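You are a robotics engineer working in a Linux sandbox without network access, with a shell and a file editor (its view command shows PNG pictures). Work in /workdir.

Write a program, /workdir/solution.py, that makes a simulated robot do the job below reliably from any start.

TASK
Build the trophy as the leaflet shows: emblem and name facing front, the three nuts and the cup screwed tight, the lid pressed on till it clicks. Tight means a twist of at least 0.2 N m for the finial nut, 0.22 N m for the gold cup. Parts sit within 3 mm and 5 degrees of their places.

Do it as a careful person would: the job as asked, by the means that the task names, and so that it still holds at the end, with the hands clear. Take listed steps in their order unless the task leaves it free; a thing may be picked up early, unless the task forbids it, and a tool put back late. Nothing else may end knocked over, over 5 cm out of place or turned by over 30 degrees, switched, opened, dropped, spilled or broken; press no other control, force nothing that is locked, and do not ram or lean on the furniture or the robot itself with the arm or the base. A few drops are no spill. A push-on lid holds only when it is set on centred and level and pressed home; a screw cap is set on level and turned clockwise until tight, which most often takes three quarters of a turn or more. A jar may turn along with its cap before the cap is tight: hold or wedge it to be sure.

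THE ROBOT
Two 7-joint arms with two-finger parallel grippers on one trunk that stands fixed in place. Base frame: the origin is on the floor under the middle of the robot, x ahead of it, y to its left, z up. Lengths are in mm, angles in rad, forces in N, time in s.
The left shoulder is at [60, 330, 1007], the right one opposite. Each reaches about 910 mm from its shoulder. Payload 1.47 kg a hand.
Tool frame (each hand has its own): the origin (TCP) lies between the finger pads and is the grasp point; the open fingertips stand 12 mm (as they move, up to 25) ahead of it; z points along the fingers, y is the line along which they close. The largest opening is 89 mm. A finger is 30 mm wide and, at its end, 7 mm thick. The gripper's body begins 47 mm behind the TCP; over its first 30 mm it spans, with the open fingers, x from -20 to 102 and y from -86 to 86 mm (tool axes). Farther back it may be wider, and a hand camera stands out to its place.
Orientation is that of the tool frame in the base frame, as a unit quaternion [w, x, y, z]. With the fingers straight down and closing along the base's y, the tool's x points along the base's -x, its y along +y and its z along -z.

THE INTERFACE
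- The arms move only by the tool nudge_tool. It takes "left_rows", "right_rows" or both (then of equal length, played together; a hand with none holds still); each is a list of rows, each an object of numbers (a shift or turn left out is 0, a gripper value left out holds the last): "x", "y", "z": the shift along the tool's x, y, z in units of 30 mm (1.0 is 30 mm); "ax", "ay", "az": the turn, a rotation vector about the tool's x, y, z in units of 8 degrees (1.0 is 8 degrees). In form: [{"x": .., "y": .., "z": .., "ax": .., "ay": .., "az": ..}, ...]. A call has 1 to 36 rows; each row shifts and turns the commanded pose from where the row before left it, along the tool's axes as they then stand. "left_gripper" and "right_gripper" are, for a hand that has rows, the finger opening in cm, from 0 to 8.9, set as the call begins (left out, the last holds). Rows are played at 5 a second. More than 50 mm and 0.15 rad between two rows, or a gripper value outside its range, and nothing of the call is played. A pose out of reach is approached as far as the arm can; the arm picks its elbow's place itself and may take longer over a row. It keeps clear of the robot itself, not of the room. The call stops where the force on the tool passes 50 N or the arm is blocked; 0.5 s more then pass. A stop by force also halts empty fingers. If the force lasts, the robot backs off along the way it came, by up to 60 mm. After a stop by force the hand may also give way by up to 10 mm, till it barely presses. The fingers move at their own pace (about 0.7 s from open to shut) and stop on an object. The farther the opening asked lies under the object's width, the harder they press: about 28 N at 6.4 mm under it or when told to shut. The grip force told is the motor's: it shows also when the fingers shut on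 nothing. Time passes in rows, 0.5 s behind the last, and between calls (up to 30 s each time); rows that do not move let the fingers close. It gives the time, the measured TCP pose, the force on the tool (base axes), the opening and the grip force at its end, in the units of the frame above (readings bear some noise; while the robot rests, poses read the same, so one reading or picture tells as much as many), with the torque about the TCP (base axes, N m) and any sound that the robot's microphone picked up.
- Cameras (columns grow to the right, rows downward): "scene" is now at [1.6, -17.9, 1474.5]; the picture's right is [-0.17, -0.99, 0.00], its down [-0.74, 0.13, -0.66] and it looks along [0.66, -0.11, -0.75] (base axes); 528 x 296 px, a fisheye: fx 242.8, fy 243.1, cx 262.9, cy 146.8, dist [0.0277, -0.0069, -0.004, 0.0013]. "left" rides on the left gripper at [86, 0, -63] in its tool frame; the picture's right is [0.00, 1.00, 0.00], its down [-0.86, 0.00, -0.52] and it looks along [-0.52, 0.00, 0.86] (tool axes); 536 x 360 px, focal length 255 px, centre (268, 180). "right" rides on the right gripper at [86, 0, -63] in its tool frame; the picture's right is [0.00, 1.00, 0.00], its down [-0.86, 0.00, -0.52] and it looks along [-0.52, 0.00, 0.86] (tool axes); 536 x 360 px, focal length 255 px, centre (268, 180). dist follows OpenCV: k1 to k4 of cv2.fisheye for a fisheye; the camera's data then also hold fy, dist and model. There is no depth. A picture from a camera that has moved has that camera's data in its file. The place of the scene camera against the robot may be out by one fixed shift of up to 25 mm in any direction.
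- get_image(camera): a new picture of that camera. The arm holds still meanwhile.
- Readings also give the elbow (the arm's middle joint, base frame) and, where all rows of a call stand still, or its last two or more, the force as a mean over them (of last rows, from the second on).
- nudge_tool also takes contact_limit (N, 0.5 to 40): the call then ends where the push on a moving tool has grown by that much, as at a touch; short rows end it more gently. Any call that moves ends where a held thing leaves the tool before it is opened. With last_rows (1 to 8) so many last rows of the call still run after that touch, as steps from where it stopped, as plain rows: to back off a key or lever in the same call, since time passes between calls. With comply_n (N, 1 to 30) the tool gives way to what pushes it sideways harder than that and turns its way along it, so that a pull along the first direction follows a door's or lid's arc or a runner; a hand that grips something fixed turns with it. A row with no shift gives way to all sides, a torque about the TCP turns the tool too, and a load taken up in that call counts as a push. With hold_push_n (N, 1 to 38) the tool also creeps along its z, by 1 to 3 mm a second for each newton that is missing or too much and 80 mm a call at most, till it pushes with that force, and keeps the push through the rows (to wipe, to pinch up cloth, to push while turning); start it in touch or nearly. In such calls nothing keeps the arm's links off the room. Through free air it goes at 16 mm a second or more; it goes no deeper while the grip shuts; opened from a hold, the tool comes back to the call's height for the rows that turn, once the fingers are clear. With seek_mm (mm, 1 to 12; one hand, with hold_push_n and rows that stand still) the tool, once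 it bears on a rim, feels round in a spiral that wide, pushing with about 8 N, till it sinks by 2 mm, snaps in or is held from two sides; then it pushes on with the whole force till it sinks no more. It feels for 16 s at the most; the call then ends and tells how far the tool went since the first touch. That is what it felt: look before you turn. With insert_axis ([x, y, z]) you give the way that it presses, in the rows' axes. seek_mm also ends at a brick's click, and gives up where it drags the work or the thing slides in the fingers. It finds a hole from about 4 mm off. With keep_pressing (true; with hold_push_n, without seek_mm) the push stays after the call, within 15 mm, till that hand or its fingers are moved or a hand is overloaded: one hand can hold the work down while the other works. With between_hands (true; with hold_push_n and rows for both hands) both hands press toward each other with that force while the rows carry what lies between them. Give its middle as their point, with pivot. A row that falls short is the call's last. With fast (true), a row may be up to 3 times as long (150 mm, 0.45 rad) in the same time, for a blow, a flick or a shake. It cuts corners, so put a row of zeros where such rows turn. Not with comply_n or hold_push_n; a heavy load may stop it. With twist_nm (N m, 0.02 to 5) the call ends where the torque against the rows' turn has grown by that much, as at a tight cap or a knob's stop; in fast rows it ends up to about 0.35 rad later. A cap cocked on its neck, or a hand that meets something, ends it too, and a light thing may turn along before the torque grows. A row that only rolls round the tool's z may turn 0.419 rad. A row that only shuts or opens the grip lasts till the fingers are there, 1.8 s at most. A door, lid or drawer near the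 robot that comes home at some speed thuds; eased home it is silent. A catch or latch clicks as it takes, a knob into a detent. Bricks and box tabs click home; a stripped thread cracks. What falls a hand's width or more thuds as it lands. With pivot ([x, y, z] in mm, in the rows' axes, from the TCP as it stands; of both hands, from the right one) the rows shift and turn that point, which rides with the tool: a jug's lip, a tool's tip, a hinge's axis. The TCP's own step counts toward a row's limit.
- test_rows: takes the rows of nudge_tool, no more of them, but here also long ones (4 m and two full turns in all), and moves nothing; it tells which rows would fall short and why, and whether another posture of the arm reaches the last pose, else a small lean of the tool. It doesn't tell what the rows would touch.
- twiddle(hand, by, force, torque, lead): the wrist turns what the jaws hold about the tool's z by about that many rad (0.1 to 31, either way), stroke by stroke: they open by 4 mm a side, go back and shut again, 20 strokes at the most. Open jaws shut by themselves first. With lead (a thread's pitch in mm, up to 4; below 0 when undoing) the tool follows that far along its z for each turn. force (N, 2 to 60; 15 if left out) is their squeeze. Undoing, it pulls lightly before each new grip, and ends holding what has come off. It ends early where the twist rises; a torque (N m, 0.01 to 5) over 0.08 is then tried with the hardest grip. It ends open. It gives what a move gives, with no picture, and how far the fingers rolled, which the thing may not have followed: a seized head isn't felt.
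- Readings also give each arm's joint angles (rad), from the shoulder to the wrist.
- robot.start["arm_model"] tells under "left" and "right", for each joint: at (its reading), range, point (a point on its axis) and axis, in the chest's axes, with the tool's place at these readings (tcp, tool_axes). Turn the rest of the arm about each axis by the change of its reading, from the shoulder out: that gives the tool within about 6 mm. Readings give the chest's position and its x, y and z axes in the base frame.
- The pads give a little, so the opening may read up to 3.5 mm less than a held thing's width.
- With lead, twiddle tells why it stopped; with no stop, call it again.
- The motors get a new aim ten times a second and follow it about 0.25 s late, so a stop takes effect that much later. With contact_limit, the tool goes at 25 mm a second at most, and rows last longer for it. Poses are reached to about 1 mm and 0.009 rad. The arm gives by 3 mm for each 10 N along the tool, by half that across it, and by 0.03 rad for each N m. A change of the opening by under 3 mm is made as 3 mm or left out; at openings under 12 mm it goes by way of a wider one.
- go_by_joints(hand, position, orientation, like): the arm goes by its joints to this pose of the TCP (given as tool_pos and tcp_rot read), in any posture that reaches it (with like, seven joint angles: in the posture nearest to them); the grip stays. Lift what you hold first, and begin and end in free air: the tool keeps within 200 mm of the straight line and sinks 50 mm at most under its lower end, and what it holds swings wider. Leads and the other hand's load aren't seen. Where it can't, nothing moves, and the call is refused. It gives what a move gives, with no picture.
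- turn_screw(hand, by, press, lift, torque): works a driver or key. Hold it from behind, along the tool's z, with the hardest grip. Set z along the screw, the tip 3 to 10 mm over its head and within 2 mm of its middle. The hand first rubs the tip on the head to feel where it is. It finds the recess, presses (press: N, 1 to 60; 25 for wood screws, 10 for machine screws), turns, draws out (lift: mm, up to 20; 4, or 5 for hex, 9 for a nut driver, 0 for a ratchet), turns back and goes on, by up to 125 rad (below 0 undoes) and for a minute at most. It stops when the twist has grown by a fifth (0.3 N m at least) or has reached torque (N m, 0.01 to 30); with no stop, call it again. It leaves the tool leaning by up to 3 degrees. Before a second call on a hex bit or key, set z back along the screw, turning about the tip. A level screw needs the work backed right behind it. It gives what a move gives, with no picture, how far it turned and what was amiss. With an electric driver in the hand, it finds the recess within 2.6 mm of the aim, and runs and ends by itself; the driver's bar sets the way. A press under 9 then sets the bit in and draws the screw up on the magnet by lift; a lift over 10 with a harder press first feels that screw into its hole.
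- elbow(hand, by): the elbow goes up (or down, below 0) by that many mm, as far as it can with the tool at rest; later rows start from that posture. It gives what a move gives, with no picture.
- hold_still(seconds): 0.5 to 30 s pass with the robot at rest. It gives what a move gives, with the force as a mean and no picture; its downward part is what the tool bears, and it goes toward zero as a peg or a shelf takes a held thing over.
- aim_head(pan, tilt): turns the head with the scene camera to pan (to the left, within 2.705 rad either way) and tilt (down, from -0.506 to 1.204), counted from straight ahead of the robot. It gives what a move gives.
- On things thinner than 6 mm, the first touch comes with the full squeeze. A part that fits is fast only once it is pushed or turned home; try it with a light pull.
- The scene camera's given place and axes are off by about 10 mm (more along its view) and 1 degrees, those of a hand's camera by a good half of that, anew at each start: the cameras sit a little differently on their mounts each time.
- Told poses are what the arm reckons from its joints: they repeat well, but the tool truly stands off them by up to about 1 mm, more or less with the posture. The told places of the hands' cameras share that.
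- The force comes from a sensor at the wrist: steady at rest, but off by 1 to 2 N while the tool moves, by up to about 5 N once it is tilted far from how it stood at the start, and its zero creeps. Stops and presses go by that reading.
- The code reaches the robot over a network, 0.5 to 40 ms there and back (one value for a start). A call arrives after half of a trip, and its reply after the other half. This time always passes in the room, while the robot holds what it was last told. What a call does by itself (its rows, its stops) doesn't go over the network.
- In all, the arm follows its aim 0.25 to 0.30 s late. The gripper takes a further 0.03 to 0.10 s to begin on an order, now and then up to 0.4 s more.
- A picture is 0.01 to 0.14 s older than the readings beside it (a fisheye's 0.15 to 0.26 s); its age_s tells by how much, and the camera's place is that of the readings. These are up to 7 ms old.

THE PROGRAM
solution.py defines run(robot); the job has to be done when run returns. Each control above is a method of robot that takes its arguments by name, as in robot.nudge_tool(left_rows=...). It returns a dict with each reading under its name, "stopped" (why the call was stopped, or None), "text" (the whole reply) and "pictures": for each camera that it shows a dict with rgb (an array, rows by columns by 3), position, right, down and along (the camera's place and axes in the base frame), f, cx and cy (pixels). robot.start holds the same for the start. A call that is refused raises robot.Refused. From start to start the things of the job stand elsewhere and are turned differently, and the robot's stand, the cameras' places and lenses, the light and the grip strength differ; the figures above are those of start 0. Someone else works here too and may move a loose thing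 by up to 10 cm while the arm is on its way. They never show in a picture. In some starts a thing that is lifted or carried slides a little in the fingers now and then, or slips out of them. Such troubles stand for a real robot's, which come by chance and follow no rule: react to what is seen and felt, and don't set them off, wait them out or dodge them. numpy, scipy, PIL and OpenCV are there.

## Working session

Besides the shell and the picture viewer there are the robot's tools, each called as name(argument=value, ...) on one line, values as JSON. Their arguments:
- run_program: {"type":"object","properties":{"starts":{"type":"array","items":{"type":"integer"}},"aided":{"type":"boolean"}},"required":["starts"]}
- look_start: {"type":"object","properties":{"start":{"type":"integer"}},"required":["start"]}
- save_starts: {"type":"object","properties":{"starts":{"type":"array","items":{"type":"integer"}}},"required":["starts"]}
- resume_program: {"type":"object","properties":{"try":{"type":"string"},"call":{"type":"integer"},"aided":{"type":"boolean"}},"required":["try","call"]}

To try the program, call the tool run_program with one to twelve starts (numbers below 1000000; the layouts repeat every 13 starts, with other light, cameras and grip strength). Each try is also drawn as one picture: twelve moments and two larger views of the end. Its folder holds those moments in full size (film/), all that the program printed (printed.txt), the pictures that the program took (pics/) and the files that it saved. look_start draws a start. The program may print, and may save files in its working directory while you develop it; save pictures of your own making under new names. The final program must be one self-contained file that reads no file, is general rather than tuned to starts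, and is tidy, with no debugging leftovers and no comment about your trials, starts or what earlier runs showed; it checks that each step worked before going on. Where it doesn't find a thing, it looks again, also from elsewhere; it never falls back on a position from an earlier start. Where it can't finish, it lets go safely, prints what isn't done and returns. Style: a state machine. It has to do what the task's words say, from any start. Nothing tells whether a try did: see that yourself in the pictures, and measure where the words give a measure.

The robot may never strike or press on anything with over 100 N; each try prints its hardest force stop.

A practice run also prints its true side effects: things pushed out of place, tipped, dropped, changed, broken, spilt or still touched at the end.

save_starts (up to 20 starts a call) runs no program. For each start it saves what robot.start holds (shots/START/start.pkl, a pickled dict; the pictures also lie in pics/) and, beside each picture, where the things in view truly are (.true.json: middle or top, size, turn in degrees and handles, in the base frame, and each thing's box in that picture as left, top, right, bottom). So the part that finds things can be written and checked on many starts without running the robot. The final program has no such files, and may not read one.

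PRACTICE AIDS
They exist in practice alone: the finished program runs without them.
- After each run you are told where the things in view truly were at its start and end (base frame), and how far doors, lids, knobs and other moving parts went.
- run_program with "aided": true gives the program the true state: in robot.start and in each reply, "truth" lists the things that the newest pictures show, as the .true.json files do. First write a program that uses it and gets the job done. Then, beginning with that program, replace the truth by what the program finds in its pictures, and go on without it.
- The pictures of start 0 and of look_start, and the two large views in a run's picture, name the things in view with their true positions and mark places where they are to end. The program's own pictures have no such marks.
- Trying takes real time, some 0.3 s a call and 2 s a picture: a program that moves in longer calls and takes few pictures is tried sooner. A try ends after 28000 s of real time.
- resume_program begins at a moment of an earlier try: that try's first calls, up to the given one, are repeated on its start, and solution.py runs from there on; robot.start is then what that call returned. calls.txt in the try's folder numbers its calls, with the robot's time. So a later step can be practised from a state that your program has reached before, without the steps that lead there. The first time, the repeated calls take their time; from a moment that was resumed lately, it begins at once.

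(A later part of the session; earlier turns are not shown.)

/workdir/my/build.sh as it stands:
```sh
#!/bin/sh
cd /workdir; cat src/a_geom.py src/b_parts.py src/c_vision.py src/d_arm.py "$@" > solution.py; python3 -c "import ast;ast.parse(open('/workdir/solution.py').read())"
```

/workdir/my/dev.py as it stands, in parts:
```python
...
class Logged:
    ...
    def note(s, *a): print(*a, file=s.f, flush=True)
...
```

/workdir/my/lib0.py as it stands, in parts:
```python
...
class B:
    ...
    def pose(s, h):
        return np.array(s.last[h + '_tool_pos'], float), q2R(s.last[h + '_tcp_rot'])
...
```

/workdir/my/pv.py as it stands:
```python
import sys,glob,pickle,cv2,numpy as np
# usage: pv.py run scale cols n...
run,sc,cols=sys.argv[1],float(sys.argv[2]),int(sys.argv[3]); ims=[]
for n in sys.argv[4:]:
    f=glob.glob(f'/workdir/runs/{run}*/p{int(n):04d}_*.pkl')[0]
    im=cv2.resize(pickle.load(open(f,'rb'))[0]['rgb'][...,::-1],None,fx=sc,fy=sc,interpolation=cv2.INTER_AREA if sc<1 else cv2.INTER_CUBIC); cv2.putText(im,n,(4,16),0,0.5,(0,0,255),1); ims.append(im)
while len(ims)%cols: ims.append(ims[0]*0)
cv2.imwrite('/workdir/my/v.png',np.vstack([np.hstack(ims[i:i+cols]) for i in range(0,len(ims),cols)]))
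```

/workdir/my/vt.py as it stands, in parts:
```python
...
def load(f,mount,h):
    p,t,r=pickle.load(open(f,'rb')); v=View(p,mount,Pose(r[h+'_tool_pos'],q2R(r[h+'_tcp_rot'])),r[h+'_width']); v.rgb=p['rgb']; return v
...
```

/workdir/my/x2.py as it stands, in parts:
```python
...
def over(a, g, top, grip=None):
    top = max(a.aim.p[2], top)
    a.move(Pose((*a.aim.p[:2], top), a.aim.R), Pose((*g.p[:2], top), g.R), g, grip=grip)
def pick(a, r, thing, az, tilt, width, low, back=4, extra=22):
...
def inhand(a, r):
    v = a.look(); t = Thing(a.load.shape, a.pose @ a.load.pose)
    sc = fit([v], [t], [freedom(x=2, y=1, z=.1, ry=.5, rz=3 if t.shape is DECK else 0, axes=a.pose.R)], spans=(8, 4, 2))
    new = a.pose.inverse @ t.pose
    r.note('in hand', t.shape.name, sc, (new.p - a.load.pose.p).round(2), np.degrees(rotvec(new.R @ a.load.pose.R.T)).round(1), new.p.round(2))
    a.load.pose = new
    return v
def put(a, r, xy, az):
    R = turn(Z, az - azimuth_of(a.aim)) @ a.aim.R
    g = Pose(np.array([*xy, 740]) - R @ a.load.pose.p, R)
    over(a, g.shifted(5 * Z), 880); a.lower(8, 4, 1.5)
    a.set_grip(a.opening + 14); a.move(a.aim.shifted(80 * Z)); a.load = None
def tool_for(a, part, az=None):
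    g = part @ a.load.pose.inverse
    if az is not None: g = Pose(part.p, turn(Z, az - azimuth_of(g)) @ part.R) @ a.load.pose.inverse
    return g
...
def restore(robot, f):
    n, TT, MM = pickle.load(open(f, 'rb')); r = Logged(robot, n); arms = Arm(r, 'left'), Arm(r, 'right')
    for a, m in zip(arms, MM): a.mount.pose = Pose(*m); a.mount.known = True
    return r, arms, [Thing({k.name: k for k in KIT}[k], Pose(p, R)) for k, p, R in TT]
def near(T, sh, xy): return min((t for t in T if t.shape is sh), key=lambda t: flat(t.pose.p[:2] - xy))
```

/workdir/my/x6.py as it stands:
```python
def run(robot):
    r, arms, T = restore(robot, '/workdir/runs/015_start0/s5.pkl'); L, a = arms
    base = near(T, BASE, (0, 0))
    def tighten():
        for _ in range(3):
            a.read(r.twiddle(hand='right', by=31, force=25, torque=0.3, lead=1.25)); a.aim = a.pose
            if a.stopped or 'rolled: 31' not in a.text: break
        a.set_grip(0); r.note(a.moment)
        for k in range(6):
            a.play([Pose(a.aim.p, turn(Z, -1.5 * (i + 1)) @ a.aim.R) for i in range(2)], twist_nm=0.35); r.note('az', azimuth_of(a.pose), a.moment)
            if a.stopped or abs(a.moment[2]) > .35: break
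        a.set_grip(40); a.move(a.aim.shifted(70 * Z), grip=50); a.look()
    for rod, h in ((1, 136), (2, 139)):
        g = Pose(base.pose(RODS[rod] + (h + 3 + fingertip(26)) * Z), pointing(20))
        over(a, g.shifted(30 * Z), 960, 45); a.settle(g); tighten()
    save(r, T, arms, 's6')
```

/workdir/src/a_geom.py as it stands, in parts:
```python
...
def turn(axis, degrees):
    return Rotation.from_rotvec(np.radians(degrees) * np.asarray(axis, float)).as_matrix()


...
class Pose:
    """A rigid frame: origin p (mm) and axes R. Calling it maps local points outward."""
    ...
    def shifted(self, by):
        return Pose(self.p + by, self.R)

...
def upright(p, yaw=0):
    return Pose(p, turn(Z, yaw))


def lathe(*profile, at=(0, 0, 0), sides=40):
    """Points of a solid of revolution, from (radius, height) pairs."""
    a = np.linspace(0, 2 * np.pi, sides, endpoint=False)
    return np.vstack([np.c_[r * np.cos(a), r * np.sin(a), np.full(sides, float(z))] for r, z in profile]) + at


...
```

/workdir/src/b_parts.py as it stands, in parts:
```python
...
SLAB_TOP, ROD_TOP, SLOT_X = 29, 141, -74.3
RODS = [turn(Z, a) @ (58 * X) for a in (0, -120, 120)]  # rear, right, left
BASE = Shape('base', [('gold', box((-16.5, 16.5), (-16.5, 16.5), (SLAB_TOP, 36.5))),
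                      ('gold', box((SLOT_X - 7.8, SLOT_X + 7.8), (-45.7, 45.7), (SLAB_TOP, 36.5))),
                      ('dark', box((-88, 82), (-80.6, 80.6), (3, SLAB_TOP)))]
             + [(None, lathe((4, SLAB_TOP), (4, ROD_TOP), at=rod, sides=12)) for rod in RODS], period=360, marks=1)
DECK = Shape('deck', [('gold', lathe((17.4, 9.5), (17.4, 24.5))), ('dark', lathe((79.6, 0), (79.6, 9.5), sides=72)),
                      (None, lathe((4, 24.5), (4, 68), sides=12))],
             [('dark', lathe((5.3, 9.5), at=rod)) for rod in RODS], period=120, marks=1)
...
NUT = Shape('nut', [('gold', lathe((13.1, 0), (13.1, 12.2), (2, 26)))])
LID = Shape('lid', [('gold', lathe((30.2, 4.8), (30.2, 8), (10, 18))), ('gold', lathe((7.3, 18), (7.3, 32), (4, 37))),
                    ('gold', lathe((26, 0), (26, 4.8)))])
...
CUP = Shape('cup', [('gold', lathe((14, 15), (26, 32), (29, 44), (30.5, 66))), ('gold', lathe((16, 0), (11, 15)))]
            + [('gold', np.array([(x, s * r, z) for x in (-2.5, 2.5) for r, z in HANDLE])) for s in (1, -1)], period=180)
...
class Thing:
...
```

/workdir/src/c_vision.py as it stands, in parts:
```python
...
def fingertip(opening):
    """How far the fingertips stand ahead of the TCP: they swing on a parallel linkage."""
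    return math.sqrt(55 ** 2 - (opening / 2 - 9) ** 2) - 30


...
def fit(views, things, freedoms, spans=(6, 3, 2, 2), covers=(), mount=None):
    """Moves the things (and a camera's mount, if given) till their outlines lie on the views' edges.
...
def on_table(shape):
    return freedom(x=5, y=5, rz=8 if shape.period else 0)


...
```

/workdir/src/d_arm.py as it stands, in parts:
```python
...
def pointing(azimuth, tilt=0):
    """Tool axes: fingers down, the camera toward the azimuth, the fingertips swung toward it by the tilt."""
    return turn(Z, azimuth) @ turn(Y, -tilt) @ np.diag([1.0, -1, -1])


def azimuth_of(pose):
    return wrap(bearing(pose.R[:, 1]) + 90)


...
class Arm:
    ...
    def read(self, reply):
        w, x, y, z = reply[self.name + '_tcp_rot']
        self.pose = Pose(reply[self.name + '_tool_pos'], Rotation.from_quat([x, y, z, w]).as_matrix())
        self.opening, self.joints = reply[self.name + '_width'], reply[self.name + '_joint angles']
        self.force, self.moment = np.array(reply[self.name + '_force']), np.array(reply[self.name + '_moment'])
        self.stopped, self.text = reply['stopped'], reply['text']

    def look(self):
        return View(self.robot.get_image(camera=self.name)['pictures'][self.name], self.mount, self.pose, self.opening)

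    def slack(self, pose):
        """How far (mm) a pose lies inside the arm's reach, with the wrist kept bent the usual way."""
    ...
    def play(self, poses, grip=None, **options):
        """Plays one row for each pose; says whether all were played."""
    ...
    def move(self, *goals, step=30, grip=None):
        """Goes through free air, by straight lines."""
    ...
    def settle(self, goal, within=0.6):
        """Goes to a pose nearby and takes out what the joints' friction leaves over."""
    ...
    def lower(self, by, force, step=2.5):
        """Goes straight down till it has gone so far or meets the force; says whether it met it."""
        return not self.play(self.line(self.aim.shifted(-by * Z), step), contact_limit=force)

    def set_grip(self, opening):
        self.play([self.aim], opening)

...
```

```bash
cd /workdir; d=$(ls -d runs/* | tail -1); echo $d; cut -c1-210 $d/log.txt | tail -n +78; ls -l --time-style=full-iso $d/{solution.py,p0*.pkl} | awk '{print substr($7,1,8), substr($9,18,5)}' | tr '\n' ';'
```

```text
runs/018_start0
342 nudge r rows=12 -> [637.4, -52.1, 995.0] F [-2.6, -0.2, -2.7] Mz -0.03 w 60.8 j6 1.433 t 557.2  | 
[0.745, 0.66, -0.51, 1.108, 0.332, 1.433, 2.206]
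343 nudge r rows=1 -> [637.6, -52.1, 996.8] F [-1.8, 0.6, -4.9] Mz -0.06 w 60.8 j6 1.442 t 557.9  | 
pull
344 nudge r rows=1 -> [637.1, -52.5, 995.7] F [-1.3, 0.1, -4.8] Mz -0.04 w 60.8 j6 1.429 t 558.7  | 
345 nudge r rows=13 gripper=7.8 -> [638.1, -52.1, 995.9] F [-0.2, 0.1, -0.9] Mz -0.02 w 77.9 j6 1.482 t 562.2  | 
346 nudge r rows=11 twist_nm=0.3 gripper=4.0 -> [636.6, -52.7, 997.2] F [-3.6, -0.4, 1.9] Mz 0.02 w 60.8 j6 1.431 t 565.5  | 
347 nudge r rows=13 gripper=7.8 -> [638.2, -52.5, 997.8] F [-0.2, 0.4, 0.3] Mz -0.03 w 78.3 j6 1.487 t 569.7  | 
348 nudge r rows=11 twist_nm=0.3 gripper=4.0 -> [636.9, -52.5, 996.4] F [-4.0, -0.3, 1.6] Mz 0.0 w 60.8 j6 1.419 t 572.9  | 
349 nudge r rows=13 gripper=7.8 -> [638.4, -52.2, 996.6] F [-0.7, -0.1, -0.3] Mz -0.02 w 78.3 j6 1.478 t 577.0  | 
350 nudge r rows=11 twist_nm=0.3 gripper=4.0 -> [636.9, -52.5, 994.9] F [-2.7, 0.1, -0.3] Mz 0.01 w 60.8 j6 1.424 t 580.2  | 
351 nudge r rows=13 gripper=7.8 -> [638.0, -51.8, 994.8] F [-0.2, 0.3, -0.7] Mz -0.01 w 78.3 j6 1.478 t 584.3  | 
352 nudge r rows=11 twist_nm=0.3 gripper=4.0 -> [637.5, -52.0, 995.0] F [-3.2, 0.0, -0.1] Mz 0.01 w 60.8 j6 1.426 t 587.4  | 
353 nudge r rows=13 gripper=7.8 -> [637.6, -52.3, 994.0] F [-0.4, 0.1, -1.0] Mz -0.02 w 78.3 j6 1.47 t 590.9  | 
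354 nudge r rows=11 twist_nm=0.3 gripper=4.0 -> [637.3, -51.9, 994.5] F [-3.6, -0.9, 1.1] Mz 0.03 w 60.8 j6 1.431 t 593.8  | 
355 nudge r rows=13 gripper=7.8 -> [637.9, -51.3, 994.7] F [-0.7, 0.3, -0.1] Mz -0.02 w 78.3 j6 1.473 t 598.0  | 
356 nudge r rows=11 twist_nm=0.3 gripper=4.0 -> [637.5, -52.0, 994.0] F [-4.0, -0.5, 1.2] Mz 0.02 w 60.8 j6 1.421 t 601.1  | 
357 nudge r rows=13 gripper=7.8 -> [637.8, -51.4, 992.2] F [-0.5, 0.1, -0.6] Mz -0.03 w 77.9 j6 1.477 t 605.0  | 
358 nudge r rows=11 twist_nm=0.3 gripper=4.0 -> [637.2, -52.0, 992.7] F [-3.7, -0.8, 0.7] Mz 0.03 w 60.8 j6 1.408 t 608.1  | 
359 nudge r rows=13 gripper=7.8 -> [638.0, -52.0, 990.7] F [-0.5, 0.5, -0.4] Mz -0.03 w 77.9 j6 1.47 t 612.4  | 
360 nudge r rows=11 twist_nm=0.3 gripper=4.0 -> [637.5, -52.5, 990.6] F [-1.3, 0.8, -0.4] Mz -0.23 w 60.4 j6 1.464 t 615.2 stopped in row 10 (right hand): the torque grew by the amount asked; the commanded pose
-40.85382803675077 [ 0.17 -0.11 -0.23] [ 1.22 -0.81 -7.13] [0.593, 0.667, -0.271, 1.051, 0.197, 1.464, 1.065]
361 nudge r rows=1 -> [637.7, -52.6, 990.5] F [-0.3, 0.6, -0.6] Mz -0.02 w 60.4 j6 1.463 t 616.0  | 
-41.98158083125722 [ 0.16 -0.11 -0.02]
362 nudge r rows=1 -> [637.3, -52.9, 990.3] F [-1.4, 0.7, -0.6] Mz 0.23 w 60.4 j6 1.452 t 616.7  | 
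-42.96468415631156 [ 0.07 -0.21  0.23]
363 nudge r rows=1 -> [637.5, -52.4, 990.4] F [-0.9, 0.2, -0.5] Mz 0.29 w 60.4 j6 1.456 t 617.4  | 
-44.303319123319795 [ 0.12 -0.15  0.29]
364 nudge r rows=1 gripper=8.0 -> [637.3, -53.4, 990.6] F [-0.4, 0.3, -0.6] Mz -0.03 w 79.4 j6 1.452 t 618.4  | 
365 nudge r rows=1 -> [637.5, -53.1, 1021.2] F [-0.9, -0.2, 0.5] Mz -0.03 w 79.4 j6 1.552 t 619.2  | 
366 picture right
367 nudge r rows=19 gripper=3.66 -> [745.3, -377.8, 842.2] F [-0.8, 0.2, 0.2] Mz -0.02 w 36.1 j6 0.925 t 624.0  | 
368 picture right
relook lid [(0.983739837398374, 123)] [ 0.26 -0.15  0.  ] 0.0
369 nudge r rows=4 -> [744.2, -378.1, 793.7] F [-0.8, 0.1, -0.4] Mz -0.02 w 36.1 j6 0.829 t 625.5  | 
370 nudge r rows=2 contact_limit=6 -> [744.4, -378.4, 786.1] F [-0.7, 0.2, -0.3] Mz -0.03 w 36.1 j6 0.81 t 626.4  | 
371 nudge r rows=1 gripper=0.66 -> [744.4, -378.4, 786.0] F [-0.4, 0.0, -0.6] Mz -0.02 w 14.8 j6 0.81 t 627.6  | 
372 nudge r rows=3 -> [744.1, -378.1, 825.8] F [-0.4, 0.0, -1.3] Mz -0.02 w 14.8 j6 0.887 t 628.7  | 
373 picture right
in hand lid [(1.0, 104)] [ 0.12  0.09 -0.02] [-0.   0.2  0. ] [-4.84 -0.27 45.73]
374 nudge r rows=21 -> [635.3, -52.4, 1050.1] F [-0.7, 0.2, -1.1] Mz -0.04 w 14.8 j6 1.339 t 633.6  | 
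375 picture right
in hand lid [(0.580952380952381, 105)] [-0.75  0.4  -0.01] [ 0.   0.2 -0. ] [-5.59  0.13 45.73]
376 nudge r rows=1 -> [635.7, -51.4, 1038.2] F [-0.7, 0.0, -0.5] Mz -0.03 w 14.8 j6 1.304 t 634.4  | 
377 nudge r rows=1 -> [636.1, -52.5, 1038.1] F [-0.7, 0.2, -0.8] Mz -0.02 w 14.8 j6 1.304 t 635.1  | 
miss [ 0.16 -0.37 -0.16] [0.532, 0.483, -0.115, 1.225, 0.045, 1.304, 0.08]
378 nudge r rows=14 contact_limit=5 -> [636.1, -52.4, 1032.0] F [-0.8, -0.4, -0.8] Mz -0.02 w 14.8 j6 1.286 t 637.7 stopped in row 10 (right hand): the force on the tool changed by as much as was asked; the com
ends [ 0.13 -0.29  1.74]
379 picture right
380 nudge r rows=1 -> [635.9, -52.5, 1030.8] F [-0.5, -0.3, -0.9] Mz -0.02 w 14.8 j6 1.283 t 638.5  | 
press [-0.07 -0.39  0.54]
381 nudge r rows=1 -> [635.8, -52.5, 1029.8] F [-1.0, -0.2, 0.8] Mz -0.03 w 14.8 j6 1.276 t 639.3  | 
press [-0.08 -0.37 -0.46]
382 nudge r rows=1 -> [635.8, -52.5, 1029.6] F [-1.2, -0.6, 3.6] Mz -0.03 w 14.8 j6 1.271 t 640.0  | 
press [ 0.09 -0.25 -0.66]
383 nudge r rows=1 -> [635.8, -52.5, 1029.6] F [-1.9, -0.7, 5.9] Mz -0.03 w 14.8 j6 1.265 t 640.8  | 
press [ 0.18 -0.24 -0.66]
384 nudge r rows=1 -> [635.8, -52.5, 1029.5] F [-2.7, -1.1, 8.3] Mz -0.03 w 14.8 j6 1.264 t 641.5  | 
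press [ 0.27 -0.22 -0.76]
385 nudge r rows=1 -> [635.8, -52.5, 1029.5] F [-3.0, -1.2, 10.7] Mz -0.03 w 14.8 j6 1.262 t 642.3  | 
press [ 0.36 -0.2  -0.76]
386 nudge r rows=1 -> [636.0, -52.3, 1028.7] F [-3.6, -1.8, 12.2] Mz -0.02 w 14.8 j6 1.255 t 643.0  | 
press [ 0.56  0.   -1.56]
387 nudge r rows=1 -> [636.2, -52.2, 1028.2] F [-4.3, -1.9, 13.2] Mz -0.03 w 14.4 j6 1.253 t 643.8  | 
press [ 0.85  0.12 -2.05]
388 nudge r rows=1 -> [636.3, -52.1, 1028.3] F [-5.5, -2.4, 16.3] Mz -0.02 w 14.4 j6 1.251 t 644.5  | 
press [ 0.95  0.22 -1.95]
389 picture right
390 nudge r rows=1 -> [636.2, -52.2, 1032.3] F [-0.6, -0.1, -0.8] Mz -0.03 w 14.4 j6 1.286 t 645.3  | 
391 nudge r rows=1 gripper=4.0 -> [636.2, -52.3, 1032.3] F [-0.5, 0.2, -0.7] Mz -0.03 w 39.5 j6 1.286 t 646.3  | 
392 nudge r rows=1 -> [636.2, -52.2, 1062.7] F [-0.5, 0.2, 0.0] Mz -0.03 w 39.5 j6 1.381 t 647.2  | 
393 picture right
04:08:26 0286_;04:08:36 0292_;04:08:45 0294_;04:09:59 0300_;04:10:07 0302_;04:10:16 0307_;04:10:26 0309_;04:10:54 0315_;04:11:02 0317_;04:11:10 0322_;04:11:28 0328_;04:11:37 0333_;04:11:48 0335_;04:12:18 0340_;04:20:56 0366_;04:21:01 0368_;04:21:08 0373_;04:21:15 0375_;04:21:43 0379_;04:23:35 0389_;04:23:52 0393_;04:08:20 oluti;
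```

```bash
cd /workdir; python3 my/pv.py 018 0.8 3 300 315 335 366 379 393
```

```text
(no output)
```

View /workdir/my/v.png

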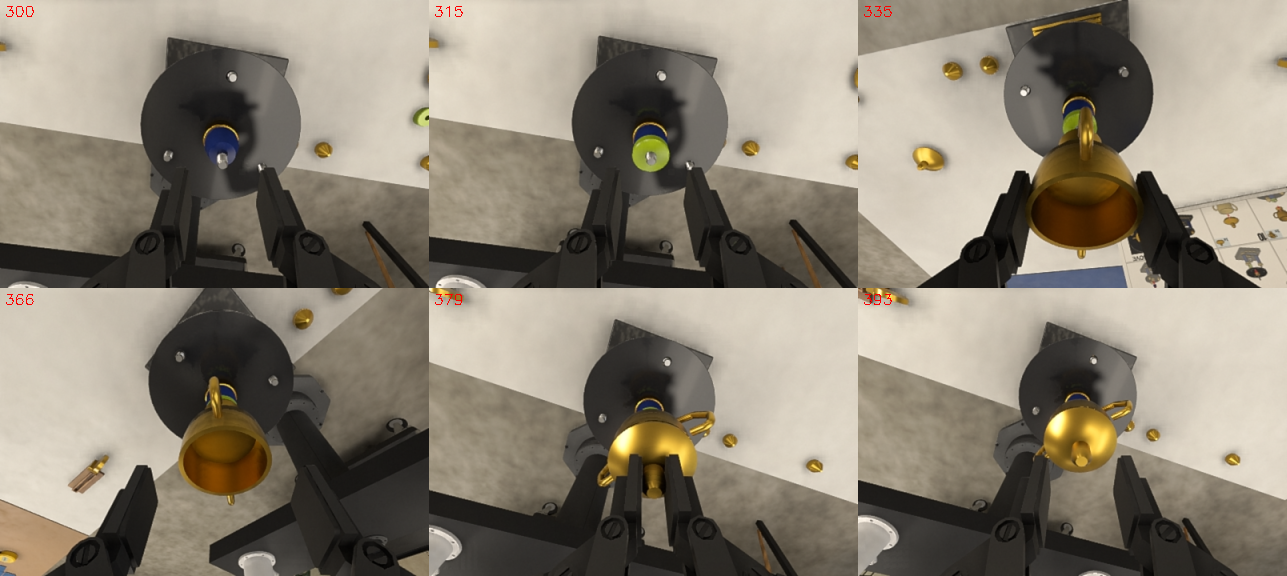

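```bash
cd /workdir; cat > my/x8.py <<'E'
def spin(a, deg, sink=0, wait=0, grip=None, per=23.5, **o):
    n = math.ceil(abs(deg) / per); s = a.aim
    poses = [s] * wait + [Pose(s.p - sink * (i + 1) / n * Z, turn(Z, deg * (i + 1) / n) @ s.R) for i in range(n)]
    return a.play(poses, grip, **o)
def run(robot):
    r, arms, T = restore(robot, '/workdir/runs/015_start0/s5.pkl'); L, a = arms
    base = near(T, BASE, (0, 0)); base.pose.p[:2] = 636.3, -51.8
    a.move(a.aim.shifted(10 * Z))
    t = near(T, CUP, (862, -428)); az = t.pose.yaw - 58
    pick(a, r, t, az, 32, 61, 44, 6, 19); inhand(a, r)
    yaw = (a.pose @ a.load.pose).yaw + (-70 - az); put(a, r, (690, -520), -70); cup = Thing(CUP, upright((690, -520, 740), yaw))
    r.note(fit([a.look()], [cup], [on_table(CUP)]), cup.pose.p)
    t = near(T, LID, (746, -378)); pick(a, r, t, -5, 0, 14.6, 18, 0); inhand(a, r)
    seat = cup.pose @ Pose((66 - 4.8) * Z)
    over(a, tool_for(a, seat, -10).shifted(20 * Z), 920)
    g = tool_for(a, seat, -10).shifted(8 * Z); a.settle(g)
    a.lower(14, 5, 1); r.note('ends', ((a.pose @ a.load.pose).p - seat.p).round(2))
    for f in (12, 20, 28, 36):
        a.play([a.aim] * 3, hold_push_n=f, keep_pressing=True); r.note('press', ((a.pose @ a.load.pose).p - seat.p).round(2), a.force)
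        if 'click' in a.text: break
    a.play([a.aim]); a.set_grip(40); a.move(a.aim.shifted(30 * Z)); a.look(); a.load = None
    g = Pose(base.pose(RODS[1] + (136 + 3 + fingertip(26)) * Z), pointing(20))
    over(a, g.shifted(30 * Z), 960, 34); spin(a, 145); a.move(a.aim.shifted(-30 * Z), step=12)
    for k in range(6):
        ok = spin(a, -290, 1.0, 3, 0, twist_nm=0.1); r.note(a.joints, azimuth_of(a.pose))
        if not ok: break
        spin(a, 290, 0, 3, 34)
    for d in [-1.5] * 8 + [1.0] * 6:
        if d < 0 and a.moment[2] > 0.42: continue
        spin(a, d); r.note('   az %.2f Mz %.3f' % (azimuth_of(a.pose), a.moment[2]))
    a.set_grip(36)
    a.read(r.twiddle(hand='right', by=2, force=25, torque=0.32, lead=1.25)); a.aim = a.pose
    a.set_grip(0)
    for d in [1.0] * 7:
        spin(a, d); r.note('   az %.2f Mz %.3f' % (azimuth_of(a.pose), a.moment[2]))
    a.set_grip(40); a.move(a.aim.shifted(70 * Z))
E
my/build.sh my/dev.py my/x2.py my/x8.py
```

```text
(no output)
```

resume_program(try="015_start0", call=355)

```text
start 0: the program crashed; ended at 677 s after 24 calls; force stops 0; side effects: cup lid is still touched; picture: runs/019_start0/film.png
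truly, at the start (base frame, mm): gold ring middle [610.0, 43.0, 746.0], turned -80.0 degrees; gold ring middle [735.0, 105.0, 746.0], turned -94.0 degrees; blue column middle [805.0, 133.0, 775.0], turned -73.0 degrees; gold ring middle [643.0, 120.0, 746.0], turned -88.0 degrees; gold ring middle [604.0, 177.0, 746.0], turned -105.0 degrees; blue column middle [742.0, 160.0, 775.0], turned -92.0 degrees; gold ring middle [590.0, 259.0, 746.0], turned -96.0 degrees; gold ring middle [687.0, 255.0, 746.0], turned -69.0 degrees; green column middle [768.0, 261.0, 775.0], turned -88.0 degrees; emblem medallion middle [800.0, 346.0, 768.0], turned -120.0 degrees; name plate middle [665.0, 365.0, 763.0], turned -94.0 degrees; trophy deck middle [747.0, -228.0, 774.0], turned -83.0 degrees; cup stem middle [612.0, -295.0, 753.0], turned -101.0 degrees; finial nut middle [596.0, -123.0, 753.0], turned -65.0 degrees; finial nut middle [594.0, -182.0, 753.0], turned -85.0 degrees; finial nut middle [592.0, -243.0, 753.0], turned -113.0 degrees
truly, at the end (base frame, mm): blue column middle [608.0, -102.0, 816.0], turned -87.0 degrees; blue column middle [606.0, -1.0, 816.0], turned -105.0 degrees; emblem medallion middle [669.0, 279.0, 759.0], turned -95.0 degrees; name plate middle [563.0, -52.0, 786.0], turned -89.0 degrees; trophy deck middle [636.0, -52.0, 897.0], turned -89.0 degrees; cup stem middle [612.0, -295.0, 753.0], turned -101.0 degrees; green collar middle [675.0, -383.0, 745.0], turned -90.0 degrees; finial nut middle [600.0, -440.0, 753.0], turned -125.0 degrees; finial nut middle [607.0, -102.0, 889.0], turned 65.0 degrees; finial nut middle [606.0, -2.0, 892.0], turned 178.0 degrees; gold cup middle [690.0, -520.0, 773.0], turned -102.0 degrees; cup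 lid middle [692.0, -521.0, 820.0], turned -124.0 degrees; plate holder middle [666.0, 367.0, 747.0], turned -94.0 degrees
Traceback (most recent call last):
  File "solution.py", line 767, in run
    a.play([a.aim] * 3, hold_push_n=f, keep_pressing=True); r.note('press', ((a.pose @ a.load.pose).p - seat.p).round(2), a.force)
    ~~~~~~^^^^^^^^^^^^^^^^^^^^^^^^^^^^^^^^^^^^^^^^^^^^^^^^
  File "solution.py", line 619, in play
    self.read(self.robot.nudge_tool(**{self.name + '_rows': rows}, **options))
              ~~~~~~~~~~~~~~~~~~~~~^^^^^^^^^^^^^^^^^^^^^^^^^^^^^^^^^^^^^^^^^^
  File "solution.py", line 680, in call
    o = {k: (len(v) if k.endswith('rows') else np.round(v, 2).tolist()) for k, v in kw.items() if k not in ('hand', 'orientation', 'like')}
                                               ~~~~~~~~^^^^^^
numpy._core._exceptions._UFuncOutputCastingError: Cannot cast ufunc 'multiply' output from dtype('float64') to dtype('bool') with casting rule 'same_kind'
```

```bash
cd /workdir; d=$(ls -d runs/* | tail -1); echo $d; cut -c1-200 $d/log.txt | tail -n +27 | sed 's/nudge r //'; ls -l --time-style=full-iso $d/{solution.py,p0*.pkl} | awk '{print substr($7,1,8), substr($9,18,5)}' | tr '\n' ';'
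```

```text
runs/019_start0
377 rows=2 -> [690.5, -520.2, 852.6] F [-0.3, 0.2, -0.6] Mz -0.02 w 14.4 j6 1.121 t 672.9  | 
378 rows=14 contact_limit=5 -> [690.7, -520.5, 845.2] F [-0.8, 0.6, -0.1] Mz -0.02 w 14.4 j6 1.105 t 675.8 stopped in row 12 (right hand): the force on the tool changed by as much as was asked
ends [0.46 0.13 0.25]
04:35:40 0358_;04:35:48 0363_;04:36:01 0368_;04:36:06 0370_;04:36:15 0375_;04:35:30 oluti;
```

```bash
cd /workdir; sed -i "s/else np.round(v, 2).tolist())/else v if isinstance(v, (bool, str)) else np.round(v, 2).tolist())/" my/dev.py; my/build.sh my/dev.py my/x2.py my/x8.py
```

```text
(no output)
```

resume_program(try="015_start0", call=355)

```text
start 0: the program crashed; ended at 684 s after 30 calls; force stops 0; side effects: none; picture: runs/020_start0/film.png
truly, at the start (base frame, mm): gold ring middle [610.0, 43.0, 746.0], turned -80.0 degrees; gold ring middle [735.0, 105.0, 746.0], turned -94.0 degrees; blue column middle [805.0, 133.0, 775.0], turned -73.0 degrees; gold ring middle [643.0, 120.0, 746.0], turned -88.0 degrees; gold ring middle [604.0, 177.0, 746.0], turned -105.0 degrees; blue column middle [742.0, 160.0, 775.0], turned -92.0 degrees; gold ring middle [590.0, 259.0, 746.0], turned -96.0 degrees; gold ring middle [687.0, 255.0, 746.0], turned -69.0 degrees; green column middle [768.0, 261.0, 775.0], turned -88.0 degrees; emblem medallion middle [800.0, 346.0, 768.0], turned -120.0 degrees; name plate middle [665.0, 365.0, 763.0], turned -94.0 degrees; trophy deck middle [747.0, -228.0, 774.0], turned -83.0 degrees; cup stem middle [612.0, -295.0, 753.0], turned -101.0 degrees; finial nut middle [596.0, -123.0, 753.0], turned -65.0 degrees; finial nut middle [594.0, -182.0, 753.0], turned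 -85.0 degrees; finial nut middle [592.0, -243.0, 753.0], turned -113.0 degrees
truly, at the end (base frame, mm): blue column middle [608.0, -102.0, 816.0], turned -87.0 degrees; blue column middle [606.0, -1.0, 816.0], turned -105.0 degrees; emblem medallion middle [669.0, 279.0, 759.0], turned -95.0 degrees; name plate middle [563.0, -52.0, 786.0], turned -89.0 degrees; trophy deck middle [636.0, -52.0, 897.0], turned -89.0 degrees; cup stem middle [612.0, -295.0, 753.0], turned -101.0 degrees; green collar middle [675.0, -383.0, 745.0], turned -90.0 degrees; finial nut middle [600.0, -440.0, 753.0], turned -125.0 degrees; finial nut middle [606.0, -2.0, 892.0], turned 178.0 degrees; gold cup middle [692.0, -520.0, 773.0], turned -102.0 degrees; cup lid middle [692.0, -520.0, 819.0], turned -124.0 degrees; plate holder middle [666.0, 367.0, 747.0], turned -94.0 degrees
Traceback (most recent call last):
  File "solution.py", line 769, in run
    a.play([a.aim]); a.set_grip(40); a.move(a.aim.shifted(30 * Z)); a.look(); a.load = None
                                     ~~~~~~^^^^^^^^^^^^^^^^^^^^^^^
  File "solution.py", line 640, in move
    raise Trouble(f'the {self.name} arm was stopped on its way: {self.stopped or "out of reach"}')
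<run_path>.Trouble: the right arm was stopped on its way: out of reach
```

```bash
cd /workdir; d=$(ls -d runs/* | tail -1); echo $d; cut -c1-200 $d/log.txt | tail -n +29 | sed 's/nudge r //'; ls -l --time-style=full-iso $d/{solution.py,p0*.pkl} | awk '{print substr($7,1,8), substr($9,18,5)}' | tr '\n' ';'
```

```text
runs/020_start0
ends [0.75 0.28 0.26]
379 rows=3 hold_push_n=12 keep_pressing=True -> [692.4, -520.6, 845.0] F [-3.0, 1.4, 10.4] Mz -0.02 w 14.4 j6 1.094 t 677.3  | right_still pressing with: 12
press [2.   0.25 0.07] [-3.   1.4 10.4]
380 rows=3 hold_push_n=20 keep_pressing=True -> [694.7, -521.2, 845.2] F [-3.9, 1.5, 18.4] Mz -0.03 w 14.4 j6 1.087 t 678.4  | right_still pressing with: 20
press [ 4.65 -0.38  0.28] [-3.9  1.5 18.4]
381 rows=3 hold_push_n=28 keep_pressing=True -> [696.2, -521.2, 844.3] F [-4.7, 2.1, 25.1] Mz -0.02 w 14.4 j6 1.08 t 679.6  | right_still pressing with: 28 heard: snap
press [ 6.4  -0.49 -0.62] [-4.7  2.1 25.1]
382 rows=3 hold_push_n=36 keep_pressing=True -> [697.3, -521.4, 844.4] F [-7.1, 2.5, 34.2] Mz -0.02 w 14.4 j6 1.077 t 680.7  | right_still pressing with: 36
press [ 7.67 -0.79 -0.51] [-7.1  2.5 34.2]
383 rows=1 -> [697.3, -521.4, 844.4] F [-7.0, 2.6, 34.3] Mz -0.02 w 14.4 j6 1.077 t 681.5  | 
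384 rows=1 gripper=4.0 -> [697.7, -521.5, 844.4] F [-0.5, -0.1, -0.8] Mz -0.03 w 39.5 j6 1.08 t 683.2  | 
385 rows=1 -> [691.1, -521.2, 843.8] F [-0.6, 0.1, -0.6] Mz -0.02 w 39.5 j6 1.093 t 684.0  | 
04:38:03 0358_;04:38:13 0363_;04:38:24 0368_;04:38:30 0370_;04:38:41 0375_;04:37:53 oluti;
```

```bash
cd /workdir; python3 - <<'E'
s=open('/workdir/my/x8.py').read()
i=s.index("    t = near(T, CUP"); j=s.index("    g = Pose(base.pose(RODS[1]")
open('/workdir/my/x8.py','w').write(s[:i]+s[j:])
E
my/build.sh my/dev.py my/x2.py my/x8.py
```

```text
(no output)
```

resume_program(try="015_start0", call=355)

```text
start 0: the program ran to its end; ended at 710 s after 37 calls; force stops 0; side effects: none; picture: runs/021_start0/film.png
truly, at the start (base frame, mm): gold ring middle [610.0, 43.0, 746.0], turned -80.0 degrees; gold ring middle [735.0, 105.0, 746.0], turned -94.0 degrees; blue column middle [805.0, 133.0, 775.0], turned -73.0 degrees; gold ring middle [643.0, 120.0, 746.0], turned -88.0 degrees; gold ring middle [604.0, 177.0, 746.0], turned -105.0 degrees; blue column middle [742.0, 160.0, 775.0], turned -92.0 degrees; gold ring middle [590.0, 259.0, 746.0], turned -96.0 degrees; gold ring middle [687.0, 255.0, 746.0], turned -69.0 degrees; green column middle [768.0, 261.0, 775.0], turned -88.0 degrees; emblem medallion middle [800.0, 346.0, 768.0], turned -120.0 degrees; name plate middle [665.0, 365.0, 763.0], turned -94.0 degrees; trophy deck middle [747.0, -228.0, 774.0], turned -83.0 degrees; cup stem middle [612.0, -295.0, 753.0], turned -101.0 degrees; finial nut middle [596.0, -123.0, 753.0], turned -65.0 degrees; finial nut middle [594.0, -182.0, 753.0], turned -85.0 degrees; finial nut middle [592.0, -243.0, 753.0], turned -113.0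 degrees
truly, at the end (base frame, mm): blue column middle [608.0, -102.0, 816.0], turned -87.0 degrees; blue column middle [606.0, -1.0, 816.0], turned -105.0 degrees; emblem medallion middle [669.0, 279.0, 759.0], turned -95.0 degrees; name plate middle [563.0, -52.0, 786.0], turned -89.0 degrees; trophy deck middle [636.0, -52.0, 897.0], turned -89.0 degrees; cup stem middle [612.0, -295.0, 753.0], turned -101.0 degrees; green collar middle [675.0, -383.0, 745.0], turned -90.0 degrees; finial nut middle [600.0, -440.0, 753.0], turned -125.0 degrees; finial nut middle [607.0, -102.0, 886.0], turned -165.0 degrees; finial nut middle [606.0, -2.0, 892.0], turned 178.0 degrees; gold cup middle [862.0, -428.0, 773.0], turned -69.0 degrees; cup lid middle [746.0, -378.0, 758.0], turned -119.0 degrees; trophy base middle [634.0, -52.0, 811.0], turned -89.0 degrees; plate holder middle [666.0, 367.0, 747.0], turned -94.0 degrees
```

```bash
cd /workdir; d=$(ls -d runs/* | tail -1); echo $d; cut -c1-200 $d/log.txt | sed 's/nudge r //'
```

```text
runs/021_start0
356 rows=1 -> [606.8, -1.8, 976.1] F [-0.4, 0.1, -1.0] Mz -0.03 w 49.8 j6 1.361 t 642.4  | 
357 rows=14 gripper=3.4 -> [608.0, -102.5, 934.5] F [-0.6, 0.2, -0.7] Mz -0.03 w 33.4 j6 1.157 t 646.1  | 
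358 rows=7 -> [608.2, -102.7, 934.5] F [-0.3, 0.1, -0.8] Mz -0.02 w 33.4 j6 1.176 t 648.0  | 
359 rows=3 -> [608.1, -102.9, 904.4] F [-0.5, 0.3, -0.6] Mz -0.02 w 33.4 j6 1.103 t 649.2  | 
360 rows=16 twist_nm=0.1 gripper=0.0 -> [607.7, -101.7, 903.8] F [-0.2, 3.2, -0.6] Mz 0.01 w 25.5 j6 1.082 t 653.5  | 
[0.648, 0.485, -0.312, 1.597, 0.166, 1.082, 2.48] -125.38444727872559
361 rows=16 gripper=3.4 -> [607.9, -102.2, 903.3] F [-0.3, -0.1, -0.6] Mz -0.03 w 33.4 j6 1.108 t 657.5  | 
362 rows=16 twist_nm=0.1 gripper=0.0 -> [608.2, -101.9, 902.3] F [-0.4, 1.4, -0.7] Mz -0.05 w 25.5 j6 1.084 t 662.7  | 
[0.632, 0.487, -0.295, 1.595, 0.157, 1.084, 2.482] -125.33184058536233
363 rows=16 gripper=3.4 -> [608.0, -102.4, 901.8] F [-1.3, 0.1, -0.7] Mz -0.03 w 34.6 j6 1.1 t 666.7  | 
364 rows=16 twist_nm=0.1 gripper=0.0 -> [607.9, -101.9, 901.4] F [-1.8, 2.1, 0.5] Mz -0.01 w 25.5 j6 1.073 t 671.6  | 
[0.646, 0.487, -0.311, 1.602, 0.166, 1.073, 2.475] -125.23047998932532
365 rows=16 gripper=3.4 -> [608.0, -102.3, 900.7] F [-0.5, 0.3, -0.2] Mz -0.02 w 34.6 j6 1.1 t 675.9  | 
366 rows=16 twist_nm=0.1 gripper=0.0 -> [607.7, -102.7, 900.5] F [-0.8, 0.4, -0.5] Mz -0.11 w 25.5 j6 1.082 t 678.1 stopped in row 8 (right hand): the torque grew by the amount asked; the comm
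[0.133, 0.492, 0.323, 1.597, -0.171, 1.082, -1.183] 96.48544903022457
367 rows=1 -> [607.7, -102.7, 900.5] F [-0.6, 0.4, -0.6] Mz 0.14 w 25.5 j6 1.082 t 678.8  | 
   az 95.51 Mz 0.140
368 rows=1 -> [607.7, -102.7, 900.5] F [-0.2, 0.4, -0.7] Mz 0.16 w 25.5 j6 1.082 t 679.6  | 
   az 94.13 Mz 0.160
369 rows=1 -> [607.7, -102.7, 900.5] F [-0.3, 0.0, -0.5] Mz 0.15 w 25.5 j6 1.082 t 680.3  | 
   az 92.51 Mz 0.150
370 rows=1 -> [607.7, -102.6, 900.5] F [-0.1, 0.0, -0.6] Mz 0.2 w 25.5 j6 1.082 t 681.1  | 
   az 90.97 Mz 0.200
371 rows=1 -> [607.7, -102.6, 900.5] F [-0.8, -0.2, -0.6] Mz 0.17 w 25.5 j6 1.082 t 681.8  | 
   az 89.60 Mz 0.170
372 rows=1 -> [607.7, -102.6, 900.5] F [-0.7, -0.2, -0.7] Mz 0.25 w 25.5 j6 1.082 t 682.6  | 
   az 88.22 Mz 0.250
373 rows=1 -> [607.6, -102.5, 900.5] F [-0.7, 0.4, -0.6] Mz 0.26 w 25.5 j6 1.08 t 683.3  | 
   az 86.76 Mz 0.260
374 rows=1 -> [607.6, -102.3, 900.5] F [-0.7, 0.1, -0.7] Mz 0.27 w 25.5 j6 1.08 t 684.0  | 
   az 85.06 Mz 0.270
375 rows=1 -> [607.6, -102.4, 900.5] F [-0.8, 0.2, -0.6] Mz -0.13 w 25.5 j6 1.08 t 684.8  | 
   az 85.38 Mz -0.130
376 rows=1 -> [607.6, -102.5, 900.5] F [-0.7, 0.3, -0.6] Mz -0.14 w 25.5 j6 1.08 t 685.5  | 
   az 86.27 Mz -0.140
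377 rows=1 -> [607.6, -102.7, 900.5] F [-0.6, 0.2, -0.7] Mz -0.22 w 25.5 j6 1.079 t 686.3  | 
   az 87.41 Mz -0.220
378 rows=1 -> [607.6, -102.7, 900.5] F [-0.4, 0.4, -1.0] Mz -0.23 w 25.5 j6 1.079 t 687.0  | 
   az 88.06 Mz -0.230
379 rows=1 -> [607.6, -102.8, 900.5] F [-0.8, 0.2, -0.5] Mz -0.25 w 25.5 j6 1.079 t 687.8  | 
   az 89.35 Mz -0.250
380 rows=1 -> [607.6, -102.8, 900.5] F [-0.9, 0.1, -0.6] Mz -0.27 w 25.5 j6 1.079 t 688.5  | 
   az 90.32 Mz -0.270
381 rows=1 gripper=3.6 -> [607.6, -102.8, 900.5] F [-0.7, 0.0, -0.6] Mz -0.02 w 36.5 j6 1.079 t 689.4  | 
382 twidd r by=2 force=25 torque=0.32 lead=1.25 -> [607.5, -102.4, 900.6] F [-0.4, 0.1, -0.6] Mz -0.02 w 38.4 j6 1.08 t 701.2 the twist at the wrist rose to the torque asked for | fingers rolled: 0.01
383 rows=1 gripper=0.0 -> [607.6, -102.4, 900.6] F [-0.6, 0.2, -0.8] Mz -0.01 w 25.5 j6 1.08 t 702.4  | 
384 rows=1 -> [607.6, -102.4, 900.6] F [-0.3, 0.2, -0.8] Mz -0.11 w 25.5 j6 1.08 t 703.1  | 
   az 83.19 Mz -0.110
385 rows=1 -> [607.6, -102.5, 900.6] F [-0.7, 0.0, -0.8] Mz -0.13 w 25.5 j6 1.08 t 703.9  | 
   az 84.09 Mz -0.130
386 rows=1 -> [607.6, -102.6, 900.6] F [-0.7, 0.1, -0.6] Mz -0.17 w 25.5 j6 1.079 t 704.6  | 
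   az 84.81 Mz -0.170
387 rows=1 -> [607.6, -102.7, 900.6] F [-1.3, 0.0, -0.7] Mz -0.21 w 25.5 j6 1.079 t 705.3  | 
   az 86.11 Mz -0.210
388 rows=1 -> [607.6, -102.7, 900.6] F [-1.0, 0.1, -0.7] Mz -0.25 w 25.5 j6 1.08 t 706.1  | 
   az 86.68 Mz -0.250
389 rows=1 -> [607.6, -102.5, 900.6] F [-0.3, 0.1, -0.8] Mz -0.28 w 25.5 j6 1.08 t 706.8  | 
   az 87.73 Mz -0.280
390 rows=1 -> [607.6, -102.6, 900.6] F [-0.5, 0.1, -0.8] Mz -0.25 w 25.5 j6 1.08 t 707.6  | 
   az 89.03 Mz -0.250
391 rows=1 gripper=4.0 -> [607.5, -102.3, 900.6] F [-0.5, 0.1, -1.0] Mz -0.02 w 40.3 j6 1.082 t 708.5  | 
392 rows=3 -> [607.6, -102.8, 970.7] F [-0.3, 0.2, -0.4] Mz -0.02 w 40.3 j6 1.258 t 709.9  | 
```

```bash
cd /workdir; cat > my/x9.py <<'E'
def spin(a, deg, sink=0, wait=0, grip=None, per=23.5, **o):
    n = math.ceil(abs(deg) / per); s = a.aim
    poses = [s] * wait + [Pose(s.p - sink * (i + 1) / n * Z, turn(Z, deg * (i + 1) / n) @ s.R) for i in range(n)]
    return a.play(poses, grip, **o)
def run(robot):
    r, arms, T = restore(robot, '/workdir/runs/013_start0/s4.pkl'); L, a = arms
    base = near(T, BASE, (0, 0)); deck = Thing(DECK, base.pose @ Pose(123 * Z))
    cov = deck.solids + [base.pose(lathe((18, 29), (18, 123), at=rod)) for rod in RODS]
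    for p, az, th in (((640, -70, 990), 25, 18), ((620, -100, 990), 70, 18), ((660, -130, 985), -30, 10), ((620, -130, 985), -90, 0), ((590, -110, 985), -120, 0), ((600, -40, 985), 110, 0), ((700, -60, 985), 10, 15), ((560, -200, 950), 60, 25)):
        a.move(Pose(p, pointing(az, th)), step=45, grip=89); v = a.look(); b = Thing(BASE, base.pose); d = Thing(DECK, deck.pose)
        r.note('base', fit([v], [b], [on_table(BASE)], spans=(4, 3, 2), covers=cov), b.pose.p.round(2), round(b.pose.yaw, 2), 'deck', fit([v], [d], [on_table(DECK)], spans=(4, 3, 2)), d.pose.p.round(2), round(d.pose.yaw, 2))
    a.move(a.aim.shifted((0, -100, 0)))
    pick(a, r, near(T, NUT, (600, -440)), 0, 0, 26, 3, 0); inhand(a, r)
    base.pose.p[:2] = 636.1, -52.0
    seat = base.pose @ Pose(RODS[0] + ROD_TOP * Z)
    over(a, tool_for(a, seat, 100).shifted(10 * Z), 925); r.note(a.joints, a.slack(a.pose))
    for off, az in (((0, 3.5), 100), ((-2.5, 0), 30), ((0, -1.6), 165), ((0, 0), -20)):
        spin(a, az - azimuth_of(a.aim))
        g = tool_for(a, seat, az).shifted((*off, 3)); a.settle(g); r.note('TRY', off, 'miss', (a.pose.p - g.p).round(2), a.force); f0 = a.force[2]
        a.lower(9, 4, 1); r.note('ends', ((a.pose @ a.load.pose).p - seat.p).round(2)); total = 0
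        for d in (45, 70):
            a.play([a.aim.shifted(-1.5 * Z)]); spin(a, -d, d / 288); total += d; r.note('at', ((a.pose @ a.load.pose).p - seat.p).round(2))
            a.play([a.aim.shifted(5.5 * Z)]); held = a.force[2] < f0 - 2; r.note('pull', held, ((a.pose @ a.load.pose).p - seat.p).round(2))
            if held: break
            a.play([a.aim.shifted(-4 * Z)])
        if held: a.play([a.aim.shifted(-2 * Z)]); spin(a, total + 25, -1)
        a.play([a.aim.shifted(7 * Z)]); r.note('free?', a.force, ((a.pose @ a.load.pose).p - seat.p).round(2)); inhand(a, r)
        if a.force[2] < f0 - 2: break
E
my/build.sh my/dev.py my/x2.py my/x9.py
```

```text
(no output)
```

resume_program(try="013_start0", call=284)

```text
start 0: the program crashed; ended at 542 s after 62 calls; force stops 0; side effects: cup nut0 is still touched; picture: runs/022_start0/film.png
truly, at the start (base frame, mm): gold ring middle [610.0, 43.0, 746.0], turned -80.0 degrees; gold ring middle [735.0, 105.0, 746.0], turned -94.0 degrees; blue column middle [805.0, 133.0, 775.0], turned -73.0 degrees; gold ring middle [643.0, 120.0, 746.0], turned -88.0 degrees; gold ring middle [604.0, 177.0, 746.0], turned -105.0 degrees; blue column middle [742.0, 160.0, 775.0], turned -92.0 degrees; gold ring middle [590.0, 259.0, 746.0], turned -96.0 degrees; gold ring middle [687.0, 255.0, 746.0], turned -69.0 degrees; green column middle [768.0, 261.0, 775.0], turned -88.0 degrees; emblem medallion middle [800.0, 346.0, 768.0], turned -120.0 degrees; name plate middle [665.0, 365.0, 763.0], turned -94.0 degrees; trophy deck middle [747.0, -228.0, 774.0], turned -83.0 degrees; cup stem middle [612.0, -295.0, 753.0], turned -101.0 degrees; finial nut middle [596.0, -123.0, 753.0], turned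 -65.0 degrees; finial nut middle [594.0, -182.0, 753.0], turned -85.0 degrees; finial nut middle [592.0, -243.0, 753.0], turned -113.0 degrees
truly, at the end (base frame, mm): blue column middle [607.0, -103.0, 816.0], turned -88.0 degrees; blue column middle [606.0, -2.0, 816.0], turned -106.0 degrees; emblem medallion middle [669.0, 279.0, 759.0], turned -95.0 degrees; name plate middle [562.0, -53.0, 786.0], turned -89.0 degrees; trophy deck middle [635.0, -52.0, 897.0], turned -89.0 degrees; cup stem middle [612.0, -295.0, 753.0], turned -101.0 degrees; finial nut middle [693.0, -54.0, 904.0], turned 90.0 degrees; trophy base middle [633.0, -53.0, 811.0], turned -89.0 degrees; plate holder middle [666.0, 367.0, 747.0], turned -94.0 degrees
Traceback (most recent call last):
  File "solution.py", line 767, in run
    g = tool_for(a, seat, az).shifted((*off, 3)); a.settle(g); r.note('TRY', off, 'miss', (a.pose.p - g.p).round(2), a.force); f0 = a.force[2]
                                                  ~~~~~~~~^^^
  File "solution.py", line 645, in settle
    self.move(goal, step=12)
    ~~~~~~~~~^^^^^^^^^^^^^^^
  File "solution.py", line 640, in move
    raise Trouble(f'the {self.name} arm was stopped on its way: {self.stopped or "out of reach"}')
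<run_path>.Trouble: the right arm was stopped on its way: out of reach
```

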